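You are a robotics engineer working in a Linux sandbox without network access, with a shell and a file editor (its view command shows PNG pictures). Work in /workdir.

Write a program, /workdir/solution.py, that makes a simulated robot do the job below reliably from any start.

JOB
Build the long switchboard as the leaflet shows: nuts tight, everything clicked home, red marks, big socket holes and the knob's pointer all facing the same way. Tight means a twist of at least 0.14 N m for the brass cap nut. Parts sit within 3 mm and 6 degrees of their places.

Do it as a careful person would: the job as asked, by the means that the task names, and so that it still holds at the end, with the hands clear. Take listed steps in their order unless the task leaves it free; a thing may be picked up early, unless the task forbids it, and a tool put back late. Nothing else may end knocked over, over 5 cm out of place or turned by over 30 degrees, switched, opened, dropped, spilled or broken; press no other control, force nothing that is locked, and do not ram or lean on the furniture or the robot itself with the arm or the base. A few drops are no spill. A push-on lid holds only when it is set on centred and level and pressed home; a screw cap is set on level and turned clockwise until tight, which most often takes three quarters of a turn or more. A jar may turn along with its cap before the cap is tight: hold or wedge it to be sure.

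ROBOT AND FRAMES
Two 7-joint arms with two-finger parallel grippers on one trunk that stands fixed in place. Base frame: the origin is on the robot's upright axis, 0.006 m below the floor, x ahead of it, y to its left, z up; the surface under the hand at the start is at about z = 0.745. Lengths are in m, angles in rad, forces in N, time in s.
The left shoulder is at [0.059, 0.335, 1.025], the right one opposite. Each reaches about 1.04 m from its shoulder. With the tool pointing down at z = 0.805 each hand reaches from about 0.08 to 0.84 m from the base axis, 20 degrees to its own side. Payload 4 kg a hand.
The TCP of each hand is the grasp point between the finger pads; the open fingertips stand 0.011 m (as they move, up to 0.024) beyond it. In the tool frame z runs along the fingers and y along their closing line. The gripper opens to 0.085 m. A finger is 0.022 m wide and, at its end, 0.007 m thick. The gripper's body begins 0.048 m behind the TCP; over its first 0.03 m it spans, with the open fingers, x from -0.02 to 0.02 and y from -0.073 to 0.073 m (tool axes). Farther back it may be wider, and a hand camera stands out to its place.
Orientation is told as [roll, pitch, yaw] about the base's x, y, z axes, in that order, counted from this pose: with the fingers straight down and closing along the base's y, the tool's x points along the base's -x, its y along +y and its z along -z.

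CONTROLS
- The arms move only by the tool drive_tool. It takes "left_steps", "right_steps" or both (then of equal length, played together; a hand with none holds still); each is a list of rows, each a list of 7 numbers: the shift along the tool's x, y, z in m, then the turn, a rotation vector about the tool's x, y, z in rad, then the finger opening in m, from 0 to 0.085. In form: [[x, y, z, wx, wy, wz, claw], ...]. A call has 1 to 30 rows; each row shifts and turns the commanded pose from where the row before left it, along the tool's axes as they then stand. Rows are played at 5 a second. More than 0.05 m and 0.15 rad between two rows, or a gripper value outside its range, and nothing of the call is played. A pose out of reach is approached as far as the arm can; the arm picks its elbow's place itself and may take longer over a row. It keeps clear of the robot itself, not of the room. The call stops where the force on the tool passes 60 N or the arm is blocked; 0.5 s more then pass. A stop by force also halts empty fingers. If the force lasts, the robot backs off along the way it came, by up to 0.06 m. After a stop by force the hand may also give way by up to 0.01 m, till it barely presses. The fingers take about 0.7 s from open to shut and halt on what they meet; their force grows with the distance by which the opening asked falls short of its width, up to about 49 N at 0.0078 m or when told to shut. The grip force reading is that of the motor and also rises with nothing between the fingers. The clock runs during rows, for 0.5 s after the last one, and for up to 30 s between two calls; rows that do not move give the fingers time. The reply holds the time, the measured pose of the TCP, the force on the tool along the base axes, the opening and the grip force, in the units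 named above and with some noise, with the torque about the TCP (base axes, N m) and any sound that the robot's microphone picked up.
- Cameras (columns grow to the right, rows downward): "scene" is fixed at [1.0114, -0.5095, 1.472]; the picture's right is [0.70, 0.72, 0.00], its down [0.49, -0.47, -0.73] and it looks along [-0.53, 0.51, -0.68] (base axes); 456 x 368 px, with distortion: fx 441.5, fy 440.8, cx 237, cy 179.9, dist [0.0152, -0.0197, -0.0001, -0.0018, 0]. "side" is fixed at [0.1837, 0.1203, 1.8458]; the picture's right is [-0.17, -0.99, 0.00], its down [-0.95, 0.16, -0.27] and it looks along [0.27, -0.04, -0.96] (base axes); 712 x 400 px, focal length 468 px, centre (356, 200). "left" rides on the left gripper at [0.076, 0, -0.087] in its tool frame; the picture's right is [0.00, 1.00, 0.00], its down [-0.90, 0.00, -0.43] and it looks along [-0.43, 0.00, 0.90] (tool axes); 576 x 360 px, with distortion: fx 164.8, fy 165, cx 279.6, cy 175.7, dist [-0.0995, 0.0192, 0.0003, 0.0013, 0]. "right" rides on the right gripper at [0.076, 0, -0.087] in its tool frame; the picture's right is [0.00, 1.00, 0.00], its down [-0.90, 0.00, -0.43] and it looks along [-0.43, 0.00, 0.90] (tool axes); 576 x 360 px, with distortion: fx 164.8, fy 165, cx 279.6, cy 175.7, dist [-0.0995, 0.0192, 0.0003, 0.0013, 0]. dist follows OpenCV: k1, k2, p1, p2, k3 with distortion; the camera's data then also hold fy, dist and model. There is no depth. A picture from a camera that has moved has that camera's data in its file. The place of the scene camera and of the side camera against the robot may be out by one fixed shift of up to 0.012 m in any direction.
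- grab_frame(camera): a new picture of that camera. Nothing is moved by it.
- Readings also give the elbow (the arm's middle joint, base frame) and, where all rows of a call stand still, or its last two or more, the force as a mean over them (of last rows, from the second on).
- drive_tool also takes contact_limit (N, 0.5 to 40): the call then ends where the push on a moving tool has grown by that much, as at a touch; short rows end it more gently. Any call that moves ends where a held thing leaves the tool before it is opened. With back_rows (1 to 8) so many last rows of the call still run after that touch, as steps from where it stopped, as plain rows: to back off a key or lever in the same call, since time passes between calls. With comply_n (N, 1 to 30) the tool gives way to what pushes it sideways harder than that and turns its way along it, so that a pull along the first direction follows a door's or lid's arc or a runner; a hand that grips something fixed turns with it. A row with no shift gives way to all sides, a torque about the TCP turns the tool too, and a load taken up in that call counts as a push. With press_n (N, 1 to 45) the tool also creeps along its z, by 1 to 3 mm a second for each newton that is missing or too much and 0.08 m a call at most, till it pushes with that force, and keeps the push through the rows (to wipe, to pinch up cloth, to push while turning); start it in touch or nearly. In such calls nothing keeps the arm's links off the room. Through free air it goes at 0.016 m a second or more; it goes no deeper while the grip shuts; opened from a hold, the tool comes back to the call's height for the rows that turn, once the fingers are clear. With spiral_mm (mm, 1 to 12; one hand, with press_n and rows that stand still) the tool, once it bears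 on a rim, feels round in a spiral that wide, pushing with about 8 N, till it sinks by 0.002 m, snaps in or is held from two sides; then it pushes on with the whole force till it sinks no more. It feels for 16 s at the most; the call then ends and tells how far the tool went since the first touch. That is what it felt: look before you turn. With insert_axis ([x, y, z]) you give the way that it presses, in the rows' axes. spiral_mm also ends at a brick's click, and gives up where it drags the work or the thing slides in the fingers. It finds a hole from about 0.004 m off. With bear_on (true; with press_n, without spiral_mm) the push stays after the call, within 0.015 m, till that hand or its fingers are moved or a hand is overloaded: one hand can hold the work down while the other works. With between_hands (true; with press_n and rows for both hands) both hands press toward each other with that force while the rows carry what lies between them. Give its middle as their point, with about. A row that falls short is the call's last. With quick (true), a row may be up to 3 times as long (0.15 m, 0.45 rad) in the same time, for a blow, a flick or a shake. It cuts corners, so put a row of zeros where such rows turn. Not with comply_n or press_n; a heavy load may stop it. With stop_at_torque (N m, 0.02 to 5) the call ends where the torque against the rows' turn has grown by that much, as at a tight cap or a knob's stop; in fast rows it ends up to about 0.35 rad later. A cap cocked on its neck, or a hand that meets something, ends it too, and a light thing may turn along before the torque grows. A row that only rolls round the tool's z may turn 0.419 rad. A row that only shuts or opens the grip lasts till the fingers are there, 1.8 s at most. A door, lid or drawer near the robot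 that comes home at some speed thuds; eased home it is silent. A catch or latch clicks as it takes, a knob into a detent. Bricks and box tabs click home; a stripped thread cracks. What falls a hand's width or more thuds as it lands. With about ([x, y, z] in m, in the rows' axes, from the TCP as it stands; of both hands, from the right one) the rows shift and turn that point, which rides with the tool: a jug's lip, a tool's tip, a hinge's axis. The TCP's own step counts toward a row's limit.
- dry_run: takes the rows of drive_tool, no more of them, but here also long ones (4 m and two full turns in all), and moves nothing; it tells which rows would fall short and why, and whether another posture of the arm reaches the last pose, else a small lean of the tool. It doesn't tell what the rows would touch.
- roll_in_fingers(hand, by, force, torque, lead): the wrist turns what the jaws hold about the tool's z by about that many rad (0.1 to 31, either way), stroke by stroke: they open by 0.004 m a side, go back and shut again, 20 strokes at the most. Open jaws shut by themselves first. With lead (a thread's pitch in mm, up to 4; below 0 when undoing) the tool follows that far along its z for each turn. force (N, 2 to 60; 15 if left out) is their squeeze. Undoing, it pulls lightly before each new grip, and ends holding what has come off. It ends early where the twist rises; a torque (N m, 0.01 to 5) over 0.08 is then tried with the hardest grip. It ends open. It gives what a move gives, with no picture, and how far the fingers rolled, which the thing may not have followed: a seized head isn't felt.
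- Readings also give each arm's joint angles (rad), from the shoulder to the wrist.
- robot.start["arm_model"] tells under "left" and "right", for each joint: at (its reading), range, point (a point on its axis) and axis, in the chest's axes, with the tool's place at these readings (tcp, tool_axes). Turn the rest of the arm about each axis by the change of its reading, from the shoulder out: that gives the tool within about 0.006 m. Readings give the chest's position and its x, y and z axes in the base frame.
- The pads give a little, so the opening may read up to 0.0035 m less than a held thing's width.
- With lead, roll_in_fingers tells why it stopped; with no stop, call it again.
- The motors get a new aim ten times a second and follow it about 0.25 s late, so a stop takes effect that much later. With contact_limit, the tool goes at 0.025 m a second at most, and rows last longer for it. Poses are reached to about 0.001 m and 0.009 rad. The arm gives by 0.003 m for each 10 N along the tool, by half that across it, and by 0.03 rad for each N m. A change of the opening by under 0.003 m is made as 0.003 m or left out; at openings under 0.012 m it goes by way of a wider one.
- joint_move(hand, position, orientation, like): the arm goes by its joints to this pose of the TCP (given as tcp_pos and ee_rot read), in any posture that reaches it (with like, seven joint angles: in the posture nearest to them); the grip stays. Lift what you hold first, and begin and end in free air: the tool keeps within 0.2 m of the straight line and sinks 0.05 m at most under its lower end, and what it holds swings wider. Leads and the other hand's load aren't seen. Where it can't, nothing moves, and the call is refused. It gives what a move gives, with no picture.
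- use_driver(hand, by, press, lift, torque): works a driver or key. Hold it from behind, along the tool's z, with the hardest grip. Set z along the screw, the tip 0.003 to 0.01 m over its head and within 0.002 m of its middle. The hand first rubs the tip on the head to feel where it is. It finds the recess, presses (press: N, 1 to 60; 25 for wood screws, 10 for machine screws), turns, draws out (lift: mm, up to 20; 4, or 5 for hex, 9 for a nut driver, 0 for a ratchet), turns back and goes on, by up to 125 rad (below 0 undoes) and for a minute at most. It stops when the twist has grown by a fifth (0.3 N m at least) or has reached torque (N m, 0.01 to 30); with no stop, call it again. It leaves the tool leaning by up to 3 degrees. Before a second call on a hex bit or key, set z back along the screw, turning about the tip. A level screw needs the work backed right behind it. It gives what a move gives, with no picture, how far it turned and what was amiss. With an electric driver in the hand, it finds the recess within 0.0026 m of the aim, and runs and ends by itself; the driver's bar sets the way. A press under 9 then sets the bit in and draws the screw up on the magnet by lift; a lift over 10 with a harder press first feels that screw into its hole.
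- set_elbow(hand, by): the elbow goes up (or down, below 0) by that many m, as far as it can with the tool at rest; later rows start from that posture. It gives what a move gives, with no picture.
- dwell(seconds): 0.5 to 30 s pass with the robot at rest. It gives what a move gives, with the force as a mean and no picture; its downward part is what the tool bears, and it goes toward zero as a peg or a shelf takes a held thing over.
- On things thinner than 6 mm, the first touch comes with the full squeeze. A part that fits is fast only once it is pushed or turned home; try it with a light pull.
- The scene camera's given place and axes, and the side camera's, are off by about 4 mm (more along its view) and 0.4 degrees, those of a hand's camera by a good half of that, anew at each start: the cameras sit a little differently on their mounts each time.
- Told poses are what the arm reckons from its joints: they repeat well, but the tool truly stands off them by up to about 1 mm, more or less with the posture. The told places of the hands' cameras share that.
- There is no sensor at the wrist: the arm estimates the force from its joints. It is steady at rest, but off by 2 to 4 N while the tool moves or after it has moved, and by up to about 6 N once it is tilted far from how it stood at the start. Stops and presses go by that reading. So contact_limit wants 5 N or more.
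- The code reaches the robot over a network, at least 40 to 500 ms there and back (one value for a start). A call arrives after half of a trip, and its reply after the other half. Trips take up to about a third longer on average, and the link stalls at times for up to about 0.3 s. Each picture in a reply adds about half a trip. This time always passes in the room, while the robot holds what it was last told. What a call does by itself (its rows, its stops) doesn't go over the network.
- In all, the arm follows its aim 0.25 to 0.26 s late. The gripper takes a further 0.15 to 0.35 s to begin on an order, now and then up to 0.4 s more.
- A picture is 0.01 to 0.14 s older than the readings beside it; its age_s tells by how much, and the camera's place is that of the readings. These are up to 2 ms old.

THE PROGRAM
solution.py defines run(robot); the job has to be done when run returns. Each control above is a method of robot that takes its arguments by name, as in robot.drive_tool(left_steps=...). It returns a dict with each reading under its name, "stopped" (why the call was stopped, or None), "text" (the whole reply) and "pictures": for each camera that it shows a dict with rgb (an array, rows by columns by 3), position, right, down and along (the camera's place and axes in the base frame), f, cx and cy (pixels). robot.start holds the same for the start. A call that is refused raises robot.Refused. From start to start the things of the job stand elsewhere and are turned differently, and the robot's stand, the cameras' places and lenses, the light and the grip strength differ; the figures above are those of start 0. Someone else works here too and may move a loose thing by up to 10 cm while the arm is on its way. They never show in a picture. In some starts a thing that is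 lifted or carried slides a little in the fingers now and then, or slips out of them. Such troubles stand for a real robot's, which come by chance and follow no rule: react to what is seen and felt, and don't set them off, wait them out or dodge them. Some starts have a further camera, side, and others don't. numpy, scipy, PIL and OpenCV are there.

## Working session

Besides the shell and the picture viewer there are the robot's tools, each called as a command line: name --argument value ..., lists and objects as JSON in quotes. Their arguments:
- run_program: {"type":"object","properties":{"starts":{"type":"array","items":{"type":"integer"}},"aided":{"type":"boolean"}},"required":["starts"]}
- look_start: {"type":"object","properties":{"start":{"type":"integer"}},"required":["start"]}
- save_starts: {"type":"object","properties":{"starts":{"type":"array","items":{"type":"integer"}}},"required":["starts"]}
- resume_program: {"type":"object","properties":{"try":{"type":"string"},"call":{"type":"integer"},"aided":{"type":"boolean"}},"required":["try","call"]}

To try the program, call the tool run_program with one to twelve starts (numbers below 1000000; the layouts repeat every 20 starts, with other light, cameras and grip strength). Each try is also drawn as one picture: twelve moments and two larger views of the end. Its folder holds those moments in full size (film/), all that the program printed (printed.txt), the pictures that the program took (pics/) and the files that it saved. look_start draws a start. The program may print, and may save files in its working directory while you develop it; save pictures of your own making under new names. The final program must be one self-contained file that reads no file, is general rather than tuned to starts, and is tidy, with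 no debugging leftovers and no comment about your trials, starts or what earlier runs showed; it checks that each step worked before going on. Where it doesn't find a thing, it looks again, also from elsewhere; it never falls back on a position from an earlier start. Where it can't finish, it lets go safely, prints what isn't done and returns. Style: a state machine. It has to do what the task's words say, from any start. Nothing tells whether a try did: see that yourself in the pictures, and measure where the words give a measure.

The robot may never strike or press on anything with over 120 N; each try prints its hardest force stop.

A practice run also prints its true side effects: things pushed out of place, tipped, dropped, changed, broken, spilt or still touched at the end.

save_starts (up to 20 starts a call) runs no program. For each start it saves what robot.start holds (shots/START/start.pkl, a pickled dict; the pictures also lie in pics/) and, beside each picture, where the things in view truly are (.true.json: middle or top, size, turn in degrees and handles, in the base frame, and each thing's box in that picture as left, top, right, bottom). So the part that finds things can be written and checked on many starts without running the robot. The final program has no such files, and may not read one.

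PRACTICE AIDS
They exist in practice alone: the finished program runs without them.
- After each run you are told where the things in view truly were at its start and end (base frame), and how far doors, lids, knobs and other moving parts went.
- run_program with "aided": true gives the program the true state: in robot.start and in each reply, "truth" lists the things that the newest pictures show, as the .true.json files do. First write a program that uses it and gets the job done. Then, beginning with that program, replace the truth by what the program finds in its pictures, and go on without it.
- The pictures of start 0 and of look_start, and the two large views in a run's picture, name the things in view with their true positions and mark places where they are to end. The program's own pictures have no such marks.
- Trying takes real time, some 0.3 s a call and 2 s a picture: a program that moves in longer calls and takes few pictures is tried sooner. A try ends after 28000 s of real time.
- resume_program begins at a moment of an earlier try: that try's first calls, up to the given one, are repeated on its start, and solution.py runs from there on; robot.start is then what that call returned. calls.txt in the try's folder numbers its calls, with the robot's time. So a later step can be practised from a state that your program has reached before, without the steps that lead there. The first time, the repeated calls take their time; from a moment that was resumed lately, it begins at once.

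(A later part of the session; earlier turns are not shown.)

```bash
cd /workdir && cat src/70_builder.py
```

```text
# ---------------------------------------------------------------------------
# The state machine
# ---------------------------------------------------------------------------

MOST_SETBACKS, MOST_STOPOVERS = 8, 10


class State(Enum):
    FIND_KIT = auto()
    CALIBRATE = auto()
    SURVEY = auto()
    CHOOSE = auto()
    LOCATE = auto()
    PICK = auto()
    SET_DOWN = auto()
    ALIGN = auto()
    INSERT = auto()
    FASTEN = auto()
    RECOVER = auto()
    REVISIT = auto()
    FINISH = auto()
    DONE = auto()


@dataclass(eq=False)
class Job:
    """A part to fit: its kind, where its top belongs (mm from the middle of the plate's top), and what it goes on.

    Once it was left in its seat, seated counts how many more times it is felt for there before it is sought elsewhere.
    """
    kind: str
    x: float
    z: float
    needs: str = "plate"
    stopovers: int = 0
    setbacks: float = 0
    seated: int = 0

    def __str__(self):
        return f"{self.kind} at {self.x:+.0f} mm"


def leaflet():
    """The jobs in the leaflet's order."""
    slot = dict(SLOTS)
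    return [Job("plate", 0, 0, "box"), Job("nut", STUD_X, 13.7), Job("nut", -STUD_X, 13.7),
            *(Job(kind, x, FLANGE) for step in ("socket", "switch", "holder", "lamp", "fan")
              for kind, x in SLOTS if kind == step),
            Job("knob", slot["fan"], 22, "fan"), Job("carrier", slot["holder"], 17.3, "holder")]


class Builder:
    """Each state is a method of the same name that returns the next state or raises a Setback."""

    def __init__(self, robot):
        self.rig = Rig(robot)
        self.views = [View(arm.camera, robot.start["pictures"][arm.name], arm.width) for arm in self.rig.arms]
        self.jobs, self.failed = leaflet(), []
        self.plate, self.scale = None, 1.0
        self.bench = self.stock = None
        self.surveys = self.sought_in_vain = 0
        self.plan = self.hold = None

    def run(self):
        state = State.FIND_KIT
        while state is not State.DONE:
            state = self.step(state)

    def step(self, state):
        try:
            return getattr(self, state.name.lower())()
        except Setback as setback:
            print(f"{self.job}, {state.name}: {setback}")
            self.job.setbacks += 1
            if isinstance(setback, Astray) and self.job.seated:
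                self.job.seated -= 1
            return State.RECOVER if self.job.setbacks < MOST_SETBACKS + 3 else State.FINISH

    # ---- what the states share ----

    @property
    def job(self):
        return self.jobs[0]

    @property
    def arm(self):
        return self.plan.arm

    @property
    def seat(self):
        if self.job.kind == "plate":
            return self.bench.pose(0, 0, PLATE_THICKNESS)
        return self.plate @ Pose(np.array([self.job.x, 0, self.job.z]) * MM * self.scale)

    @property
    def seated_tool(self):
        """Where the tool is when the held part is in its seat, turned the way that was planned."""
        seat = min(equivalent_seats(self.seat, self.job.kind), key=lambda pose: pose.gap(self.plan.goal)[1])
        return seat @ self.hold.inverse

    def terrain(self, without=None):
        return Terrain(self.bench, self.stock.obstacles(without))

    def best_plan(self, parts):
        fee = 10 + 4 * self.job.stopovers
        plans = [Planner(self.rig.arms, self.terrain(part), part, self.seat, fee).best() for part in parts]
        if not any(plans):
            for arm in self.rig.arms:
                arm.shunned.clear()
            for part in parts:
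                self.stock.forget(part)
            raise Setback("there is no way to take it")
        return min(filter(None, plans), key=lambda plan: plan.cost)

    def park(self, arm):
        goal = parking_pose(arm)
        if arm.pose.gap(goal)[0] > 0.02:
            arm.untangle()
            arm.rise_clear()
            arm.opening = WIDE_OPEN
            arm.go(goal, quick=True)

    def make_room_for(self, arm):
        self.park(next(other for other in self.rig.arms if other is not arm))
        arm.untangle()

    def travel(self, goal, opening):
        """Bring the empty hand over everything to a pose, changing its opening on the way."""
        up, *onward = self.terrain().route(self.arm, goal, np.vstack(hand_clouds(*sorted([self.arm.opening, opening]))))
        self.arm.go(up)
        self.arm.grip(opening)
        self.arm.go(*onward, quick=True)
        self.arm.raise_elbow()

    def carry(self, goal):
        cloud = np.vstack([*hand_clouds(*[self.plan.grasp.width] * 2), self.hold(self.plan.part.shape.cloud[::20])])
        self.arm.go(*self.terrain().route(self.arm, goal, cloud))
        self.arm.raise_elbow()
        if not self.arm.holding:
            raise Setback("it slipped out of the fingers")

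    def porch(self, tool):
        """From the tool's pose at the seat, the pose in front of the box in which part and seat are both in view."""
        return tool.shifted(self.bench.box.R @ [0, -0.105, 0.04])

    def plate_in(self, views, guess, spread):
        """The plate's pose near a guess, by those of its edges that are still free, or None."""
        filled = [self.plate.inverse(part.pose.p)[0] / MM / self.scale for part in self.stock.fitted] if self.stock else []
        edges = sum((cutout for cutout, (_, x) in zip(CUTOUTS, SLOTS) if not np.isclose(x, filled, atol=10).any()), PLATE_RIM)
        plate, fit = refit(views, guess, self.scale, [(edges, BLUE)], spread)
        return plate if fit.share > 0.35 else None

    def note_plate(self, plate):
        """Once it is on the box, the plate tells where the whole kit has slid to."""
        self.plate, box = plate, self.bench.box
        if self.job.kind != "plate":
            self.bench.box = Pose([*plate.p[:2], box.p[2]], axes_along(box.R[:, 2], plate.R[:, 1]))

    def seek_plate(self, arm):
        """Find the plate where it was last seen, on its battens, on the box or leaning against it."""
        planes = [self.bench.pose(*PLATE_ON_BATTENS)]
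        planes += [self.bench.pose(0, -38, 2) @ Pose(R=spin(X, tilt)) for tilt in (0, 25, 35, 45, 55, 65)]
        for height in (0.17, 0.27):
            views = []
            for x in (-0.14, -0.03):
                arm.go(camera_over(arm, self.bench.box, [x * arm.side, -0.05, height], 180 + 90 * arm.side),
                       quick=True, exact=False)
                views.append(arm.look())
            guesses = [self.plate] + [spot_plate(view, plane) for view in views for plane in planes]
            if plate := self.plate_in(views, likeliest_plate(views, guesses, self.scale), ANYHOW):
                return self.note_plate(plate)
        raise Setback("the plate is not in sight")

    def check_plate(self):
        self.seek_plate(self.arm)
        holes = np.outer([-STUD_X, STUD_X], X) * MM * self.scale
        if np.linalg.norm(self.plate(holes) - self.seat(holes), axis=1).max() > 4 * MM:
            raise Astray("it does not lie flat on the box")
        self.plate = self.seat
        self.bench.mount_plate()

    def click_home(self):
        """Press until it clicks; a part that clicked on its way in must be felt to lie flush."""
        opening = ON_FLANGE_ENDS if self.job.kind in CUTOUT_SIZE else SHUT
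        axes = centring_axes if self.job.kind == "knob" else touching_axes
        if not press_home(self.arm, self.seat, opening, axes, (0.18, 0.28, 0.1)[int(self.job.setbacks) % 3]):
            if not self.rig.clicks or height_over_seat(self.arm, self.seat, self.plate, opening) > 0.7 * MM:
                raise Setback("it did not click home")

    # ---- the states ----

    def find_kit(self):
        for x, y in ((0.5, 0.25), (0.4, 0.4), (0.6, 0.2)):
            guesses = list(filter(None, (spot_plate(view, TABLE_AHEAD.shifted(Z * 0.028)) for view in self.views)))
            if guesses:
                break
            self.rig.go({arm: Pose([x, y * arm.side, TABLE_HEIGHT + 0.3], pointing_down(180)) for arm in self.rig.arms})
            self.views = [arm.look() for arm in self.rig.arms]
        else:
            raise Setback("the kit is not in sight")
        self.rig.table = guesses[0]
        self.rig.go({arm: camera_over(arm, guesses[0], [-0.25 * arm.side, 0.03, 0.28], 180) for arm in self.rig.arms},
                    quick=True, exact=False)
        views, self.views = self.views + [arm.look() for arm in self.rig.arms], []
        self.plate, self.scale, _ = calibrate(views, guesses[0], 1.0, PLATE_RIM, (10, 10, 6, 4, 2))
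        return State.CALIBRATE

    def calibrate(self):
        """Find how the cameras sit on the hands by looking at the plate and by touching it; then find the box."""
        views = []
        for arm in self.rig.arms:
            self.make_room_for(arm)
            for x, y, z, turned, roll in ((-0.16, 0.06, 0.17, 90, 0), (-0.02, 0.1, 0.17, 90, 0), (-0.1, 0.08, 0.2, 0, -30),
                                          (0.13, 0.04, 0.18, -90, 0)):
                arm.go(camera_over(arm, self.plate, [x * arm.side, y, z], 180 + turned * arm.side, roll * arm.side),
                       quick=True, exact=False)
                views.append(arm.look())
        plate, scale, _ = calibrate(views, self.plate, self.scale, PLATE_RIM, (7, 7, 4, 2))
        self.plate, self.scale, fit = calibrate(views, plate, scale, PLATE_EDGES, (2, 1.5, 1.5))
        if fit.share < 0.5:
            raise Setback("the pictures of it do not agree")
        self.rig.table = box = self.plate @ Pose(-PLATE_ON_BATTENS * MM * self.scale)
        for arm in reversed(self.rig.arms):
            self.make_room_for(arm)
            batten = Pose(X * -BATTEN_X * arm.side * MM * self.scale)
            arm.go(Pose(self.plate(batten.p) + Z * 0.08, touching_axes(arm, self.plate @ batten)), quick=True)
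            self.plate = self.plate_in([arm.look()], self.plate, SLIGHTLY)
            if not self.plate:
                raise Setback("it is not where it was")
            height = touch(arm, self.plate @ batten, BESIDE_CUTOUTS, below=0.007)
            rise(arm, 0.07)
            if abs(height) > 4 * MM:
                raise Setback("touch and sight do not agree")
            arm.camera.mount = arm.camera.mount.shifted(-Z * height)
        box, fit = refit(views, box, self.scale, [(BOX_EDGES, ORANGE)], SLIGHTLY)
        if fit.share < 0.25:
            raise Setback("the box is not in sight")
        self.bench = Bench(box, self.scale)
        self.stock = Stock(self.bench, [job.kind for job in self.jobs[1:]])
        return State.SURVEY

    def survey(self):
        """Sweep both cameras over the bench, along another zigzag each time."""
        views = []
        for arm in self.rig.arms:
            self.park(arm)
        for step in range(9):
            y, z = (-0.13, 0.01)[(step + self.surveys) % 2], 0.125 + 0.03 * (self.job.kind != "plate")
            self.rig.go({arm: camera_over(arm, self.bench.box, [step / 16 - 0.25 - 0.28 * arm.side, y, z], 180 + 90 * arm.side)
                         for arm in self.rig.arms}, quick=True, exact=False)
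            views += [arm.look() for arm in self.rig.arms]
        if not self.surveys:
            self.bench.balance(views)
            self.bench.chart_surroundings(views)
        self.stock.update(views)
        self.surveys, self.sought_in_vain = self.surveys + 1, self.stock.missing
        return State.CHOOSE

    def choose(self):
        while self.jobs and (self.job.setbacks >= MOST_SETBACKS or self.job.stopovers >= MOST_STOPOVERS
                             or self.job.needs in [job.kind for job in self.failed]):
            self.failed.append(self.jobs.pop(0))
        if not self.jobs:
            return State.FINISH
        parts = [part for part in [Part(self.stock.shapes["plate"], self.plate), *self.stock.loose] if part.kind == self.job.kind]
        if not parts or self.stock.missing > self.sought_in_vain:
            self.job.setbacks += 2 * (not parts)
            return State.SURVEY
        self.plan = self.best_plan(parts)
        return State.LOCATE

    def locate(self):
        """Look closely at the chosen part and plan anew for how it lies now."""
        arm, part = self.arm, self.plan.part
        self.make_room_for(arm)
        if part.kind == "plate":
            self.seek_plate(arm)
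            self.plan = self.best_plan([Part(part.shape, self.plate)])
            return State.PICK
        views = []
        heading = np.degrees(heading_of(self.plan.pick.R)) + (0, 45, -45)[int(self.job.setbacks) % 3]
        for tool in viewpoints(arm, self.terrain(), part.centre, heading):
            self.travel(tool, WIDE_OPEN)
            views.append(arm.look())
        self.stock.forget(part)
        others = self.stock.loose
        self.stock.update(views, part.centre)
        found = [seen for seen in self.stock.loose if seen not in others and seen.kind == self.job.kind
                 and np.linalg.norm(seen.centre - part.centre) < 0.03]
        if not found:
            self.job.setbacks += 1
            return State.CHOOSE
        self.plan = self.best_plan(found)
        return State.PICK

    def pick(self):
        arm, plan = self.arm, self.plan
        self.make_room_for(arm)
        onward = [self.porch(plan.place)] * plan.fits + [plan.place.shifted(Z * 0.04), plan.place]
        beyond_reach = arm.first_out_of_reach([backed_off(plan.pick), plan.pick, plan.pick.shifted(Z * 0.05), *onward])
        if beyond_reach:
            arm.shunned.append(min(plan.pick, plan.place, key=beyond_reach.gap))
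            self.job.setbacks += 0.2
            self.plan = self.best_plan([plan.part])
            return State.PICK if self.job.setbacks < MOST_SETBACKS else State.CHOOSE
        self.travel(backed_off(plan.pick), plan.grasp.opening)
        self.hold = take(arm, plan)
        self.stock.forget(plan.part)
        return State.ALIGN if plan.fits else State.SET_DOWN

    def set_down(self):
        tool = self.plan.goal @ self.hold.inverse
        self.carry(tool.shifted(Z * 0.012))
        put_down(self.arm, tool, self.plan.grasp.opening)
        self.leave_at(self.plan.goal)
        self.job.stopovers += 1
        return State.CHOOSE

    def leave_at(self, pose):
        """Note that the part is out of the hand and about where it must be."""
        self.plan, self.hold = replace(self.plan, part=replace(self.plan.part, pose=pose)), None
        if self.job.kind == "plate":
            self.plate = pose
        else:
            self.stock.expect(self.plan.part)

    def align(self):
        """From in front of the box, see where the seat is now."""
        self.carry(self.porch(self.seated_tool))
        view = self.arm.look()
        if self.job.kind == "plate":
            held, _ = refit([view], view.tool @ self.hold, self.scale, [(PLATE_EDGES, BLUE)], SLIGHTLY)
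            self.hold = view.tool.inverse @ held
            self.bench.box, _ = refit([view], self.bench.box, self.scale, [(BOX_EDGES, ORANGE)], SIDEWAYS)
            return State.INSERT
        plate = self.plate_in([view], self.plate, SIDEWAYS)
        if plate and plate.gap(self.plate)[0] < 3.5 * MM:
            self.note_plate(self.plate.toward(plate, 0.6))
        else:
            self.seek_plate(self.arm)
        return State.INSERT

    def insert(self):
        tool = self.seated_tool
        self.carry(tool.shifted(Z * 0.022))
        self.rig.clicks = 0
        slide_in(self.arm, tool, ON_THE_RIM[self.job.kind] * MM)
        self.leave_at(tool @ self.hold)
        self.job.seated = 2
        let_go(self.arm, tool, self.plan.grasp.opening)
        return State.FASTEN

    def fasten(self):
        if self.job.kind == "plate":
            self.check_plate()
        else:
            if self.job.kind == "nut":
                screw_tight(self.arm, self.seat, self.plate, self.plan.grasp.width)
            else:
                self.click_home()
            self.stock.forget(self.plan.part)
            self.stock.fitted.append(self.plan.part)
        self.jobs.pop(0)
        for arm in self.rig.arms:
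            arm.shunned.clear()
        return State.CHOOSE

    def recover(self):
        """Put back what is held, get the hand clear, and look where the part has got to."""
        if not self.stock:
            for arm in self.rig.arms:
                self.park(arm)
                arm.camera.mount = arm.camera.told_mount
            return State.FIND_KIT
        if not self.plan:
            return State.CHOOSE
        arm = self.arm
        arm.drive(arm.rest(4))
        if self.hold and arm.holding:
            self.plan = replace(self.plan, goal=self.plan.part.pose)
            return State.SET_DOWN
        if self.hold:
            fallen = arm.pose @ self.hold
            spot = self.bench.local(fallen(self.plan.part.shape.centre))
            self.leave_at(fallen.shifted(Z * (self.bench.height[cells_under(spot)] + 10 - spot[2]) * MM))
        arm.grip(max(arm.opening, self.plan.grasp.opening))
        arm.go(backed_off(arm.pose), exact=False)
        if self.job.setbacks >= MOST_SETBACKS:
            return State.CHOOSE
        if self.job.seated:
            return State.REVISIT
        return State.LOCATE if self.job.kind == "plate" or self.plan.part in self.stock.loose else State.CHOOSE

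    def revisit(self):
        """See whether the plate has shifted, and come back over the part that was left in its seat."""
        self.seek_plate(self.arm)
        self.travel(backed_off(self.plan.place), self.plan.grasp.opening)
        return State.FASTEN

    def finish(self):
        for arm in self.rig.arms:
            try:
                if arm.holding:
                    put_down(arm, arm.aim.shifted(-Z * 0.085), self.plan.grasp.opening)
                self.park(arm)
            except Setback as setback:
                print(f"The {arm.name} hand is not parked: {setback}")
        undone = self.failed + self.jobs
        print(f"Not done: {', '.join(map(str, undone))}." if undone else "The switchboard is built.")
        return State.DONE


def run(robot):
    Builder(robot).run()
```

```bash
cd /workdir && cat src/60_skills.py
```

```text
# ---------------------------------------------------------------------------
# What one arm can do
# ---------------------------------------------------------------------------

SHUT, ON_FLANGE_ENDS, BESIDE_CUTOUTS, BESIDE_FLANGES = 0.0, 0.036, 0.05, 0.061
SURELY_ENTERED, LOOSELY_SEATED = 4.5 * MM, 8.5 * MM
NUT_TORQUE, NUT_PITCH = 0.28, 0.8

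# A held part that stays so many mm above its seat has landed on the rim
ON_THE_RIM = dict(plate=9, nut=8, knob=8, carrier=9, switch=9.5, socket=9.5, holder=12, lamp=12, fan=12)

# Where a part lies in the tool frame in the three pictures that fix its pose
PART_IN_VIEWS = np.array([[0.1, 0.09, 0.055], [0.1, -0.09, 0.055], [-0.015, 0, 0.055]])


def parking_pose(arm):
    return arm.within_reach(Pose([0.4, 0.52 * arm.side, TABLE_HEIGHT + 0.22], pointing_down(180)))


def camera_over(arm, frame, point, heading, roll=0):
    """The reachable tool pose that brings the camera nearest to a point of the plate's or the box's frame."""
    R = frame.R @ pointing_down(heading + 90) @ spin(X, roll)
    return arm.within_reach(Pose(frame(point) - R @ CAMERA_ON_TOOL, R))


def viewpoints(arm, terrain, point, heading):
    """Poses near a heading from which the arm sees a point from three sides; they lean where it is far or very near."""
    hinge, cloud = unit(np.cross(point - arm.shoulder, Z)), np.vstack(hand_clouds(WIDE_OPEN, WIDE_OPEN))
    choices = []
    for turned, lean in product(range(-90, 91, 30), range(-30, 31, 10)):
        R = spin(hinge, lean) @ pointing_down(heading + turned)
        ideal = [Pose(point - R @ offset, R) for offset in PART_IN_VIEWS]
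        tools = [arm.within_reach(tool.shifted(Z * terrain.lift_needed(tool, cloud))) for tool in ideal]
        astray = sum(tool.gap(other)[0] for tool, other in zip(tools, ideal))
        wound = max(abs(arm.winding(tool.p, R)[1]) for tool in tools)
        choices.append((astray / 0.015 + abs(turned) / 30 + abs(lean) / 8 + 30 * ramp(wound, 2, 3), tools))
    return min(choices, key=lambda choice: choice[0])[1]


def fingertips_on(point, R, opening):
    """The pose with these axes in which the lowest part of the fingertips is around a point."""
    pads = hand_clouds(opening, opening)[0] @ R.T
    lowest = pads[pads[:, 2] < pads[:, 2].min() + 0.5 * MM].mean(0)
    return Pose(point - lowest + R[:, 1] * (lowest @ R[:, 1]), R)


def touching_axes(arm, spot):
    """The easiest tool axes for touching a spot of the plate with the fingers spread across it."""
    pitches = np.arange(-30, 31, 5)
    axes = np.array([spot.R @ pointing_down(heading, pitch) for heading in (0, 180) for pitch in pitches])
    costs = arm.strain(Pose(spot.p - 0.02 * axes[..., 2], axes)) + np.abs(np.tile(pitches, 2)) / 3
    return axes[np.argmin(costs - axes[..., 0] @ arm.aim.R[:, 0])]


def centring_axes(arm, spot):
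    """Tool axes for pressing on something round without spinning it.

    The tips bear with their corners, and the two corners lie along the arm's outward thrust.
    """
    axes = np.array([pointing_down(heading, pitch) for heading in range(0, 360, 10) for pitch in (-25, -12, 12, 25)])
    outward = unit((spot.p - arm.shoulder) * [1, 1, 0])
    return axes[np.argmin(arm.strain(Pose(spot.p - 0.02 * axes[..., 2], axes)) + 8 * np.abs(axes[..., 0] @ outward))]


def touch(arm, spot, opening, axes=touching_axes, above=0.014, below=0.004):
    """Feel down with the fingertips; tells how far above the spot they meet something."""
    level = fingertips_on(spot.p, axes(arm, spot), opening)
    arm.grip(opening)
    arm.go(level.shifted(Z * above))
    if not arm.feel(level.shifted(-Z * (below + 6 * GIVE_PER_NEWTON))):
        raise Astray("the fingertips met nothing")
    return arm.pose.p[2] - level.p[2]


def rise(arm, by=0.015):
    arm.go(arm.aim.shifted(Z * by))


def height_over_seat(arm, seat, plate, opening):
    """How far a part stands above its seat, felt against the plate beside it."""
    part = touch(arm, seat, opening)
    rise(arm)
    beside = touch(arm, seat.shifted(-Z * plate.inverse(seat.p)[2]), BESIDE_FLANGES)
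    rise(arm, 0.045)
    return part - beside


def take(arm, plan):
    """Close on the part from the hovering pose and ease it off its bed; gives its pose in the tool frame."""
    grasp = plan.grasp
    swing = fingertip(grasp.width) - fingertip(grasp.opening)
    deepest = backed_off(plan.pick, -swing - 1.5 * MM)
    arm.feel(deepest)
    short = max((deepest.p - arm.pose.p) @ deepest.R[:, 2], 0)
    trouble = short > 5.5 * MM and "the fingers met something on their way in"
    if not trouble:
        arm.go(backed_off(deepest, short + swing + 0.3 * MM), exact=False)
        arm.grip(SHUT)
        if abs(arm.width - grasp.width) > 3 * MM + max(grasp.opening - grasp.width - 10 * MM, 0):
            trouble = f"the fingers closed to {arm.width / MM:.0f} mm instead of {grasp.width / MM:.0f} mm"
        elif arm.feel(arm.aim.shifted(Z * 0.015), 5 * MM, 10.0):
            trouble = "the part did not come free"
    if trouble:
        arm.grip(grasp.opening)
        arm.shunned.append(plan.pick)
        raise Setback(trouble)
    return grasp.tool.inverse.shifted(Z * (short - MM))


def let_go(arm, tool, opening):
    """Open the fingers and draw back, first centring them over a pose so that neither drags the part along."""
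    arm.grip(opening)
    centred = tool.shifted(Z * (arm.pose.p[2] - tool.p[2]))
    if np.greater(arm.pose.gap(centred), AIM_TOLERANCE).any():
        arm.go(centred, exact=False)
    arm.go(backed_off(arm.aim), exact=False)


def put_down(arm, tool, opening):
    """Lower the held part from just above a pose until it bears, and let go."""
    arm.feel(tool.shifted(-Z * 2 * MM))
    let_go(arm, tool, opening)


def slide_in(arm, tool, on_the_rim):
    """Lower the held part into its seat, feeling round for the way in where it lands on the rim."""
    arm.feel(tool.shifted(Z * MM))
    for width, height in ((3, SURELY_ENTERED), (4, on_the_rim), (6, on_the_rim)):
        if arm.pose.p[2] - tool.p[2] > height:
            arm.press(9, spiral_mm=width)
            arm.ease(9)
    if arm.pose.p[2] - tool.p[2] > on_the_rim:
        raise Setback("it did not enter its seat")


def press_home(arm, seat, opening, axes, slant):
    """Press a part that sits loosely in its seat with the fingertips; tells whether it clicked.

    The arm thrusts outward as it yields, so the push is slanted toward the shoulder.
    """
    if not -2.5 * MM < touch(arm, seat, opening, axes) < LOOSELY_SEATED:
        raise Astray("it is not in its seat")
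    way, clicks = -Z - slant * unit((seat.p - arm.shoulder) * [1, 1, 0]), arm.rig.clicks
    for force in (25, 35, 45, 52):
        arm.press(force, way)
        if arm.rig.clicks > clicks:
            break
    arm.ease(force, way)
    rise(arm)
    return arm.rig.clicks > clicks


def screw_tight(arm, seat, plate, width):
    """Roll a nut that sits on its stud down until it is tight."""
    if not -2 * MM < touch(arm, seat, SHUT) < LOOSELY_SEATED:
        raise Astray("it is not on its stud")
    rise(arm, 0.005)
    for _ in range(6):
        arm.grip(width + 0.012)
        upright = pointing_down(np.degrees(heading_of(arm.pose.R)))
        arm.go(fingertips_on(seat.p - Z * 7.5 * MM, upright, width))
        reply = arm.rig.call("roll_in_fingers", hand=arm.name, by=20.0, force=15.0, torque=NUT_TORQUE, lead=NUT_PITCH)
        arm.aim, arm.opening = arm.pose, arm.width
        if "shut on nothing" in str(reply["stopped"]):
            raise Astray("it fell off its stud")
        if "rose to the torque" in str(reply["stopped"]):
            break
    else:
        raise Setback("it did not get tight")
    arm.grip(width + 0.012)
    rise(arm, 0.025)
    if height_over_seat(arm, seat, plate, SHUT) > 1.5 * MM:
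        raise Setback("it jammed before it was down")
```

```bash
cd /workdir && cat src/00_head.py src/20_arms.py
```

```text
"""Builds the long switchboard with two arms and their hand cameras."""
import re
from contextlib import suppress
from dataclasses import dataclass, replace
from enum import Enum, auto
from functools import cached_property, lru_cache
from itertools import product

import cv2
import numpy as np
from scipy import ndimage
from scipy.optimize import linear_sum_assignment
from scipy.spatial.transform import Rotation

cv2.setNumThreads(1)

MM = 0.001
HANDS = ("left", "right")
X, Y, Z = np.eye(3)


# ---------------------------------------------------------------------------
# Geometry
# ---------------------------------------------------------------------------

def ramp(values, zero, one):
    return np.clip((values - zero) / (one - zero), 0, 1)


def turn(vector):
    """Rotation matrix (or matrices) of a rotation vector in rad."""
    return Rotation.from_rotvec(vector).as_matrix()


def spin(axis, degrees):
    """Rotation matrix about a unit axis."""
    return turn(np.asarray(axis) * np.radians(degrees))


def turn_vector(matrix):
    return Rotation.from_matrix(matrix).as_rotvec()


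def unit(vector):
    vector = np.asarray(vector)
    return vector / np.maximum(np.linalg.norm(vector, axis=-1, keepdims=True), 1e-12)


def degrees_between(a, b):
    return float(np.degrees(np.arccos(np.clip(unit(a) @ unit(b), -1, 1))))


class Pose:
    """A rigid placement: origin p and axes R (columns); on the left of @ it may also be a stack of them."""

    def __init__(self, p=(0, 0, 0), R=None):
        self.p = np.array(p, float)
        self.R = np.eye(3) if R is None else np.array(R, float)

    def __matmul__(self, other):
        return Pose(self.p + self.R @ other.p, self.R @ other.R)

    def __call__(self, points):
        return np.asarray(points) @ self.R.T + self.p

    @property
    def inverse(self):
        return Pose(-self.R.T @ self.p, self.R.T)

    @property
    def tilt(self):
        return degrees_between(self.R[:, 2], Z)

    def shifted(self, by):
        return Pose(self.p + by, self.R)

    def nudged(self, step):
        """Shifted by step[:3] and turned by step[3:6], both in the outer frame."""
        return Pose(self.p + step[:3], turn(step[3:6]) @ self.R)

    def toward(self, other, share):
        return self.nudged(share * np.r_[other.p - self.p, turn_vector(other.R @ self.R.T)])

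    def gap(self, other):
        """Distance in m and angle in degrees to another pose."""
        return (float(np.linalg.norm(self.p - other.p)),
                float(np.degrees(np.linalg.norm(turn_vector(self.R.T @ other.R)))))


def stacked(poses):
    return Pose([pose.p for pose in poses], [pose.R for pose in poses])


# ---------------------------------------------------------------------------
# The arms
# ---------------------------------------------------------------------------

TABLE_HEIGHT = 0.745
TABLE_AHEAD = Pose([0.5, 0, TABLE_HEIGHT], spin(Z, -90))
AIM_TOLERANCE = (1.5 * MM, 1.0)
WINDING_LIMIT = 2.7
ACROSS_LIMIT = 0.27
MOST_PRESS, GIVE_PER_NEWTON = 45, 0.58 * MM
FREE_LEFT, FREE_RIGHT = 0.8, 0.7
HAND_ROOM, ELBOW_ROOM = 0.12, 0.11
USUAL_POSTURE = [0.0, 0.35, 0.0, 1.75, 0.0, 1.05, 0.0]
LEFT_THE_TOOL = "left the tool"


class Setback(Exception):
    """A step did not work; the message says how."""


class Astray(Setback):
    """A part is not in the seat where it was left."""


def lean_of(R):
    """The level rotation vector that swings a tool from straight down to these axes."""
    axis = np.cross(-Z, R[..., 2])
    return unit(axis) * np.arctan2(np.linalg.norm(axis, axis=-1), -R[..., 2, 2])[..., None]


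def heading_of(R):
    """The tool's turn about the upright once its lean is taken out."""
    return np.arctan2(-R[..., 1, 0] - R[..., 0, 1], R[..., 1, 1] - R[..., 0, 0])


def wrapped(angle):
    return (angle + np.pi) % (2 * np.pi) - np.pi


def pointing_down(degrees, pitch=0.0):
    """Tool axes with this heading, pitched about the fingers' closing line."""
    return spin(Z, degrees) @ TOOL_DOWN @ spin(Y, pitch)


class Arm:
    """One arm: its readings, its camera and its moves."""

    def __init__(self, rig, name):
        self.rig, self.name = rig, name
        self.side = 1 if name == "left" else -1
        model = rig.readings["arm_model"][name]
        shoulder, elbow, wrist = np.array(model["point"])[1::2]
        self.shoulder = shoulder + rig.readings["chest position"]
        upper, fore, self.hand = np.linalg.norm(np.diff([shoulder, elbow, wrist, model["tcp"]], axis=0), axis=1)
        self.limbs = upper, fore
        folded = np.sqrt(upper ** 2 + fore ** 2 + 2 * upper * fore * np.cos(model["range"][3][1]))
        self.span = (folded + 0.02, upper + fore - 0.013)
        self.shunned = []
        self.camera = Camera(rig.readings["pictures"][name], self.pose)
        self.opening = WIDE_OPEN
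        self.aim = self.pose

    def reading(self, key):
        return np.array(self.rig.readings[f"{self.name}_{key}"])

    @property
    def pose(self):
        return Pose(self.reading("tcp_pos"), Rotation.from_euler("xyz", self.reading("ee_rot")).as_matrix() @ TOOL_DOWN)

    @property
    def width(self):
        return float(np.clip(self.reading("grip_width"), 0, WIDE_OPEN))

    @property
    def holding(self):
        return self.opening == 0 and self.width > 3 * MM

    def to_wrist(self, p, R):
        return p - self.hand * R[..., 2] - self.shoulder

    def room(self, points):
        """How far points lie short of the table's end on this arm's side, beyond which the room is not free."""
        return (FREE_LEFT if self.side > 0 else FREE_RIGHT) + self.side * self.rig.table.inverse(points)[..., 0]

    def hand_room(self, tools):
        return np.minimum(self.room(tools.p), self.room(tools.p - self.hand * tools.R[..., 2])) - HAND_ROOM

    def winding(self, p, R):
        """The heading at which the last joint stands mid-range, and how far this pose is from it."""
        reach = self.to_wrist(p, R)
        middle = np.arctan2(reach[..., 1], reach[..., 0]) + np.pi
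        return middle, wrapped(heading_of(R) - middle)

    def strain(self, tools):
        """How awkward a pose, or each of a stack, is for this arm; infinite where it is out of reach."""
        reach = self.to_wrist(tools.p, tools.R)
        distance = np.linalg.norm(reach, axis=-1)
        raised = np.linalg.norm(reach + 0.05 * Z, axis=-1)
        spare = np.minimum(np.minimum(distance, raised) - self.span[0], self.span[1] - np.maximum(distance, raised))
        wound = np.abs(self.winding(tools.p, tools.R)[1])
        across = -np.minimum(self.side * tools.p[..., 1], self.side * (reach + self.shoulder)[..., 1])
        elbow = sum(self.elbow_circle(tools)[:2])
        bend = np.sum(unit(np.cross(np.cross(Z, reach), self.shoulder + reach - elbow)) * tools.R[..., 2], -1)
        elbow_room = self.room(elbow) - 0.14 * ramp(bend, 0.25, 0.1)
        cost = ((np.arccos(np.clip(-tools.R[..., 2, 2], -1, 1)) / 0.45) ** 2 + 2 * ramp(spare, 0.04, 0)
                + 0.2 * wound + 5 * ramp(wound, 2, WINDING_LIMIT) + 3 * ramp(across, -0.2, ACROSS_LIMIT)
                + 6 * ramp(bend, 0.3, -0.2) + 6 * ramp(elbow_room, 0.2, ELBOW_ROOM))
        possible = ((spare > 0) & (wound < WINDING_LIMIT) & (across < ACROSS_LIMIT)
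                    & (self.hand_room(tools) > 0) & (elbow_room > ELBOW_ROOM))
        for pose in self.shunned:
            possible &= (np.linalg.norm(tools.p - pose.p, axis=-1) > 0.05) | (np.sum(tools.R * pose.R, (-1, -2)) < 2.97)
        return np.where(possible, cost, np.inf)

    def within_reach(self, tool):
        """A pose moved level until the arm reaches it, its upper arm leaning forward, and the hand is over the table."""
        reach, (upper, fore) = self.to_wrist(tool.p, tool.R), self.limbs
        level = np.linalg.norm(reach[:2])
        least = max((fore + 0.06) ** 2 - (upper - reach[2]) ** 2, 0.2 ** 2)
        limits = np.sqrt(np.maximum(np.add(self.span, [0.01, 0]) ** 2 - reach[2] ** 2, least))
        tool = tool.shifted(reach * [1, 1, 0] * (np.clip(level, *limits) / level - 1))
        return tool.shifted(self.rig.table.R[:, 0] * self.side * max(-self.hand_room(tool), 0))

    def path(self, start, stops, stride, swing):
        """Poses through these stops that turn the way round which the last joint allows."""
        middle, wound = self.winding(start.p, start.R)
        joint = -self.side * self.reading("joint angles")[6] if start is self.aim else wound
        here = np.r_[start.p, lean_of(start.R), middle + joint + wrapped(wound - joint)]
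        for stop in stops:
            way = np.r_[stop.p, lean_of(stop.R), sum(self.winding(stop.p, stop.R))] - here
            count = int(max(np.linalg.norm(way[:3]) / stride, (np.linalg.norm(way[3:6]) + abs(way[6])) / swing)) + 1
            for _ in range(count):
                here = here + way / count
                yield Pose(here[:3], turn(here[3:6]) @ turn(Z * here[6]) @ TOOL_DOWN)

    def rows(self, stops, stride=0.045, swing=0.14):
        poses = [self.aim, *self.path(self.aim, stops, stride, swing)]
        steps = [last.inverse @ pose for last, pose in zip(poses, poses[1:])]
        return [[*map(float, step.p), *map(float, turn_vector(step.R)), self.opening] for step in steps]

    def elbow_circle(self, tools):
        """The circle on which the elbow can swing in each pose: its middle, its upward and its outward radius."""
        reach, (upper, fore) = self.to_wrist(tools.p, tools.R), self.limbs
        distance = np.linalg.norm(reach, axis=-1, keepdims=True)
        along = (upper ** 2 - fore ** 2 + distance ** 2) / (2 * distance)
        leftward = unit(np.cross(Z, reach)) * np.sqrt(np.maximum(upper ** 2 - along ** 2, 1e-4))
        return self.shoulder + along * unit(reach), np.cross(unit(reach), leftward), self.side * leftward

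    def swivel(self):
        middle, upward, outward = self.elbow_circle(self.pose)
        return np.arctan2(*np.array([outward, upward]) @ (self.reading("elbow") - middle))

    def raise_elbow(self):
        """Bring the elbow back up where it has drifted far aside or toward the table's end."""
        if not -0.7 < self.swivel() < 0.12 + 0.58 * ramp(self.room(self.reading("elbow")), ELBOW_ROOM, 0.25):
            self.rig.call("set_elbow", hand=self.name, by=0.3)
            self.aim = self.pose

    def rise_clear(self):
        self.go(self.within_reach(self.pose.shifted(Z * max(TABLE_HEIGHT + 0.16 - self.pose.p[2], 0))), exact=False)

    def untangle(self):
        """Bring an arm whose shoulder or wrist has wound round and bends the wrong way back to its usual posture."""
        joints = self.reading("joint angles")
        if np.any((joints[[1, 5]] < 0) & (np.abs(joints[[2, 4]]) > 1.5)):
            place = [0.48, 0.28 * self.side, TABLE_HEIGHT + 0.25]
            self.rise_clear()
            self.go(self.within_reach(Pose(place, self.pose.R)), exact=False)
            with suppress(Setback):
                self.rig.call("joint_move", hand=self.name, position=place, orientation=[0, 0, np.pi], like=USUAL_POSTURE)
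            self.aim = self.pose

    def stage_toward(self, goal):
        """The farthest pose on the way to a goal up to which the elbow stays clear, however it drifts."""
        self.raise_elbow()
        if np.less(self.aim.gap(goal), (0.04, 10)).all():
            return goal
        poses = list(self.path(self.aim, [goal], 0.03, 0.13))[:-1] + [goal]
        shift, degrees = self.aim.gap(poses[0])
        drift = (2 * shift + np.radians(degrees) / 2) * np.arange(1, len(poses) + 1)
        swivels = self.swivel() + np.outer(np.linspace(-1, 1, 9), drift)[..., None]
        middle, upward, outward = self.elbow_circle(stacked(poses))
        elbows = middle + np.cos(swivels) * upward + np.sin(swivels) * outward
        clear = np.all((self.room(elbows) > ELBOW_ROOM) & (elbows[..., 2] > self.rig.table.p[2] + 0.15), 0)
        return poses[max(np.argmin(np.r_[clear[:28], False]) - 1, 0)]

    def first_out_of_reach(self, stops):
        """The first pose on the way through these stops that the robot says it would not reach, or None."""
        self.raise_elbow()
        for stride, swing in ((0.15, 0.5), (0.3, 1.0), (1.0, 2.0)):
            rows = self.rows(stops, stride, swing)
            if len(rows) <= 30:
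                break
        try:
            answer = self.rig.robot.dry_run(**{f"{self.name}_steps": rows})["text"]
        except self.rig.robot.Refused:
            return None
        short = re.search(r"fall short: row (\d+)", answer)
        return short and list(self.path(self.aim, stops, stride, swing))[int(short[1]) - 1]

    def rest(self, count):
        return [[0.0] * 6 + [self.opening]] * count

    def follow(self, rows):
        """Keep track of the commanded pose, which the next rows start from, with the readings as a check."""
        for row in rows:
            self.aim = self.aim @ Pose(row[:3], turn(row[3:6]))
        pose = self.pose
        astray = self.rig.readings["stopped"] or np.greater(pose.gap(self.aim), AIM_TOLERANCE).any()
        trust = 1.0 if astray else 0.3 if np.any(rows, 0)[:6].any() else 0.0
        self.aim = self.aim.toward(pose, trust)

    def drive(self, rows, **options):
        return self.rig.drive({self: rows}, **options)

    def go(self, *stops, **options):
        for stop in stops:
            if np.greater(self.aim.gap(stop), (0.1 * MM, 0.1)).any():
                self.rig.go({self: stop}, **options)

    def feel(self, goal, stride=3 * MM, force=6.0):
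        """Creep toward a pose; tells whether a touch stopped the tool."""
        if self.drive(self.rows([goal], stride, 0.03), contact_limit=force)["stopped"]:
            return True
        self.aim = goal
        return False

    def press(self, force, way=-Z, **options):
        """Push one way and keep pushing; what exceeds the robot's own press is added by driving deeper."""
        self.drive(self.rest(5), press_n=min(force, MOST_PRESS), insert_axis=(unit(way) @ self.pose.R).tolist(), **options)
        if force > MOST_PRESS and not self.rig.readings["stopped"]:
            self.drive(self.rows([self.aim.shifted(way * (force - MOST_PRESS) * GIVE_PER_NEWTON)], MM) + self.rest(2))

    def ease(self, force, way=-Z):
        """Take back a push, which leaves the commanded pose beyond the tool unless a stop ended it."""
        if not self.rig.readings["stopped"]:
            self.drive(self.rows([self.aim.shifted(-way * force * GIVE_PER_NEWTON)], 0.008) + self.rest(1))
        self.aim = self.pose

    def grip(self, opening):
        if opening != self.opening:
            self.opening = float(opening)
            self.drive(self.rest(3))

    def look(self):
        picture = self.rig.robot.grab_frame(camera=self.name)["pictures"][self.name]
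        return View(self.camera, picture, self.width)


class Rig:
    """The robot with its two arms and its newest readings; the table's frame has its x along the table."""

    def __init__(self, robot):
        self.robot = robot
        self.readings = robot.start
        self.clicks = 0
        self.table = TABLE_AHEAD
        self.arms = [Arm(self, name) for name in HANDS]

    def call(self, control, **arguments):
        try:
            self.readings = getattr(self.robot, control)(**arguments)
        except self.robot.Refused as refusal:
            raise Setback(f"{control} was refused: {refusal}") from None
        self.clicks += "snap" in str(self.readings.get("heard"))
        return self.readings

    def drive(self, rows, **options):
        """Play rows for one arm or both, as many as one call takes."""
        count = min(max(map(len, rows.values())), 30)
        rows = {arm: (own + arm.rest(count))[:count] for arm, own in rows.items()}
        holding = any(arm.holding for arm in rows)
        self.call("drive_tool", **{f"{arm.name}_steps": own for arm, own in rows.items()}, **options)
        for arm in self.arms:
            arm.follow(rows.get(arm, arm.rest(1)))
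        if holding and LEFT_THE_TOOL in str(self.readings["stopped"]):
            raise Setback("it slipped out of the fingers")
        return self.readings

    def go(self, goals, quick=False, exact=True):
        """Move one arm or both through free air, stage by stage, and make sure that they got there."""
        pace, misses = dict(stride=0.08, swing=0.26) if quick else {}, 0
        while goals:
            stages = {arm: arm.stage_toward(goal) for arm, goal in goals.items()}
            rows = {arm: arm.rows([stage], **pace) + arm.rest(1) for arm, stage in stages.items()}
            stopped = self.drive(rows, quick=quick)["stopped"]
            if stopped and LEFT_THE_TOOL not in stopped:
                raise Setback(stopped)
            short = [arm for arm, stage in stages.items() if np.greater(arm.pose.gap(stage), AIM_TOLERANCE).any()]
            misses += bool(short)
            if misses == 4:
                short[0].shunned.append(goals[short[0]])
                raise Setback("a pose was out of reach")
            goals = {arm: goal for arm, goal in goals.items() if (exact if arm in short else stages[arm] is not goal)}
```

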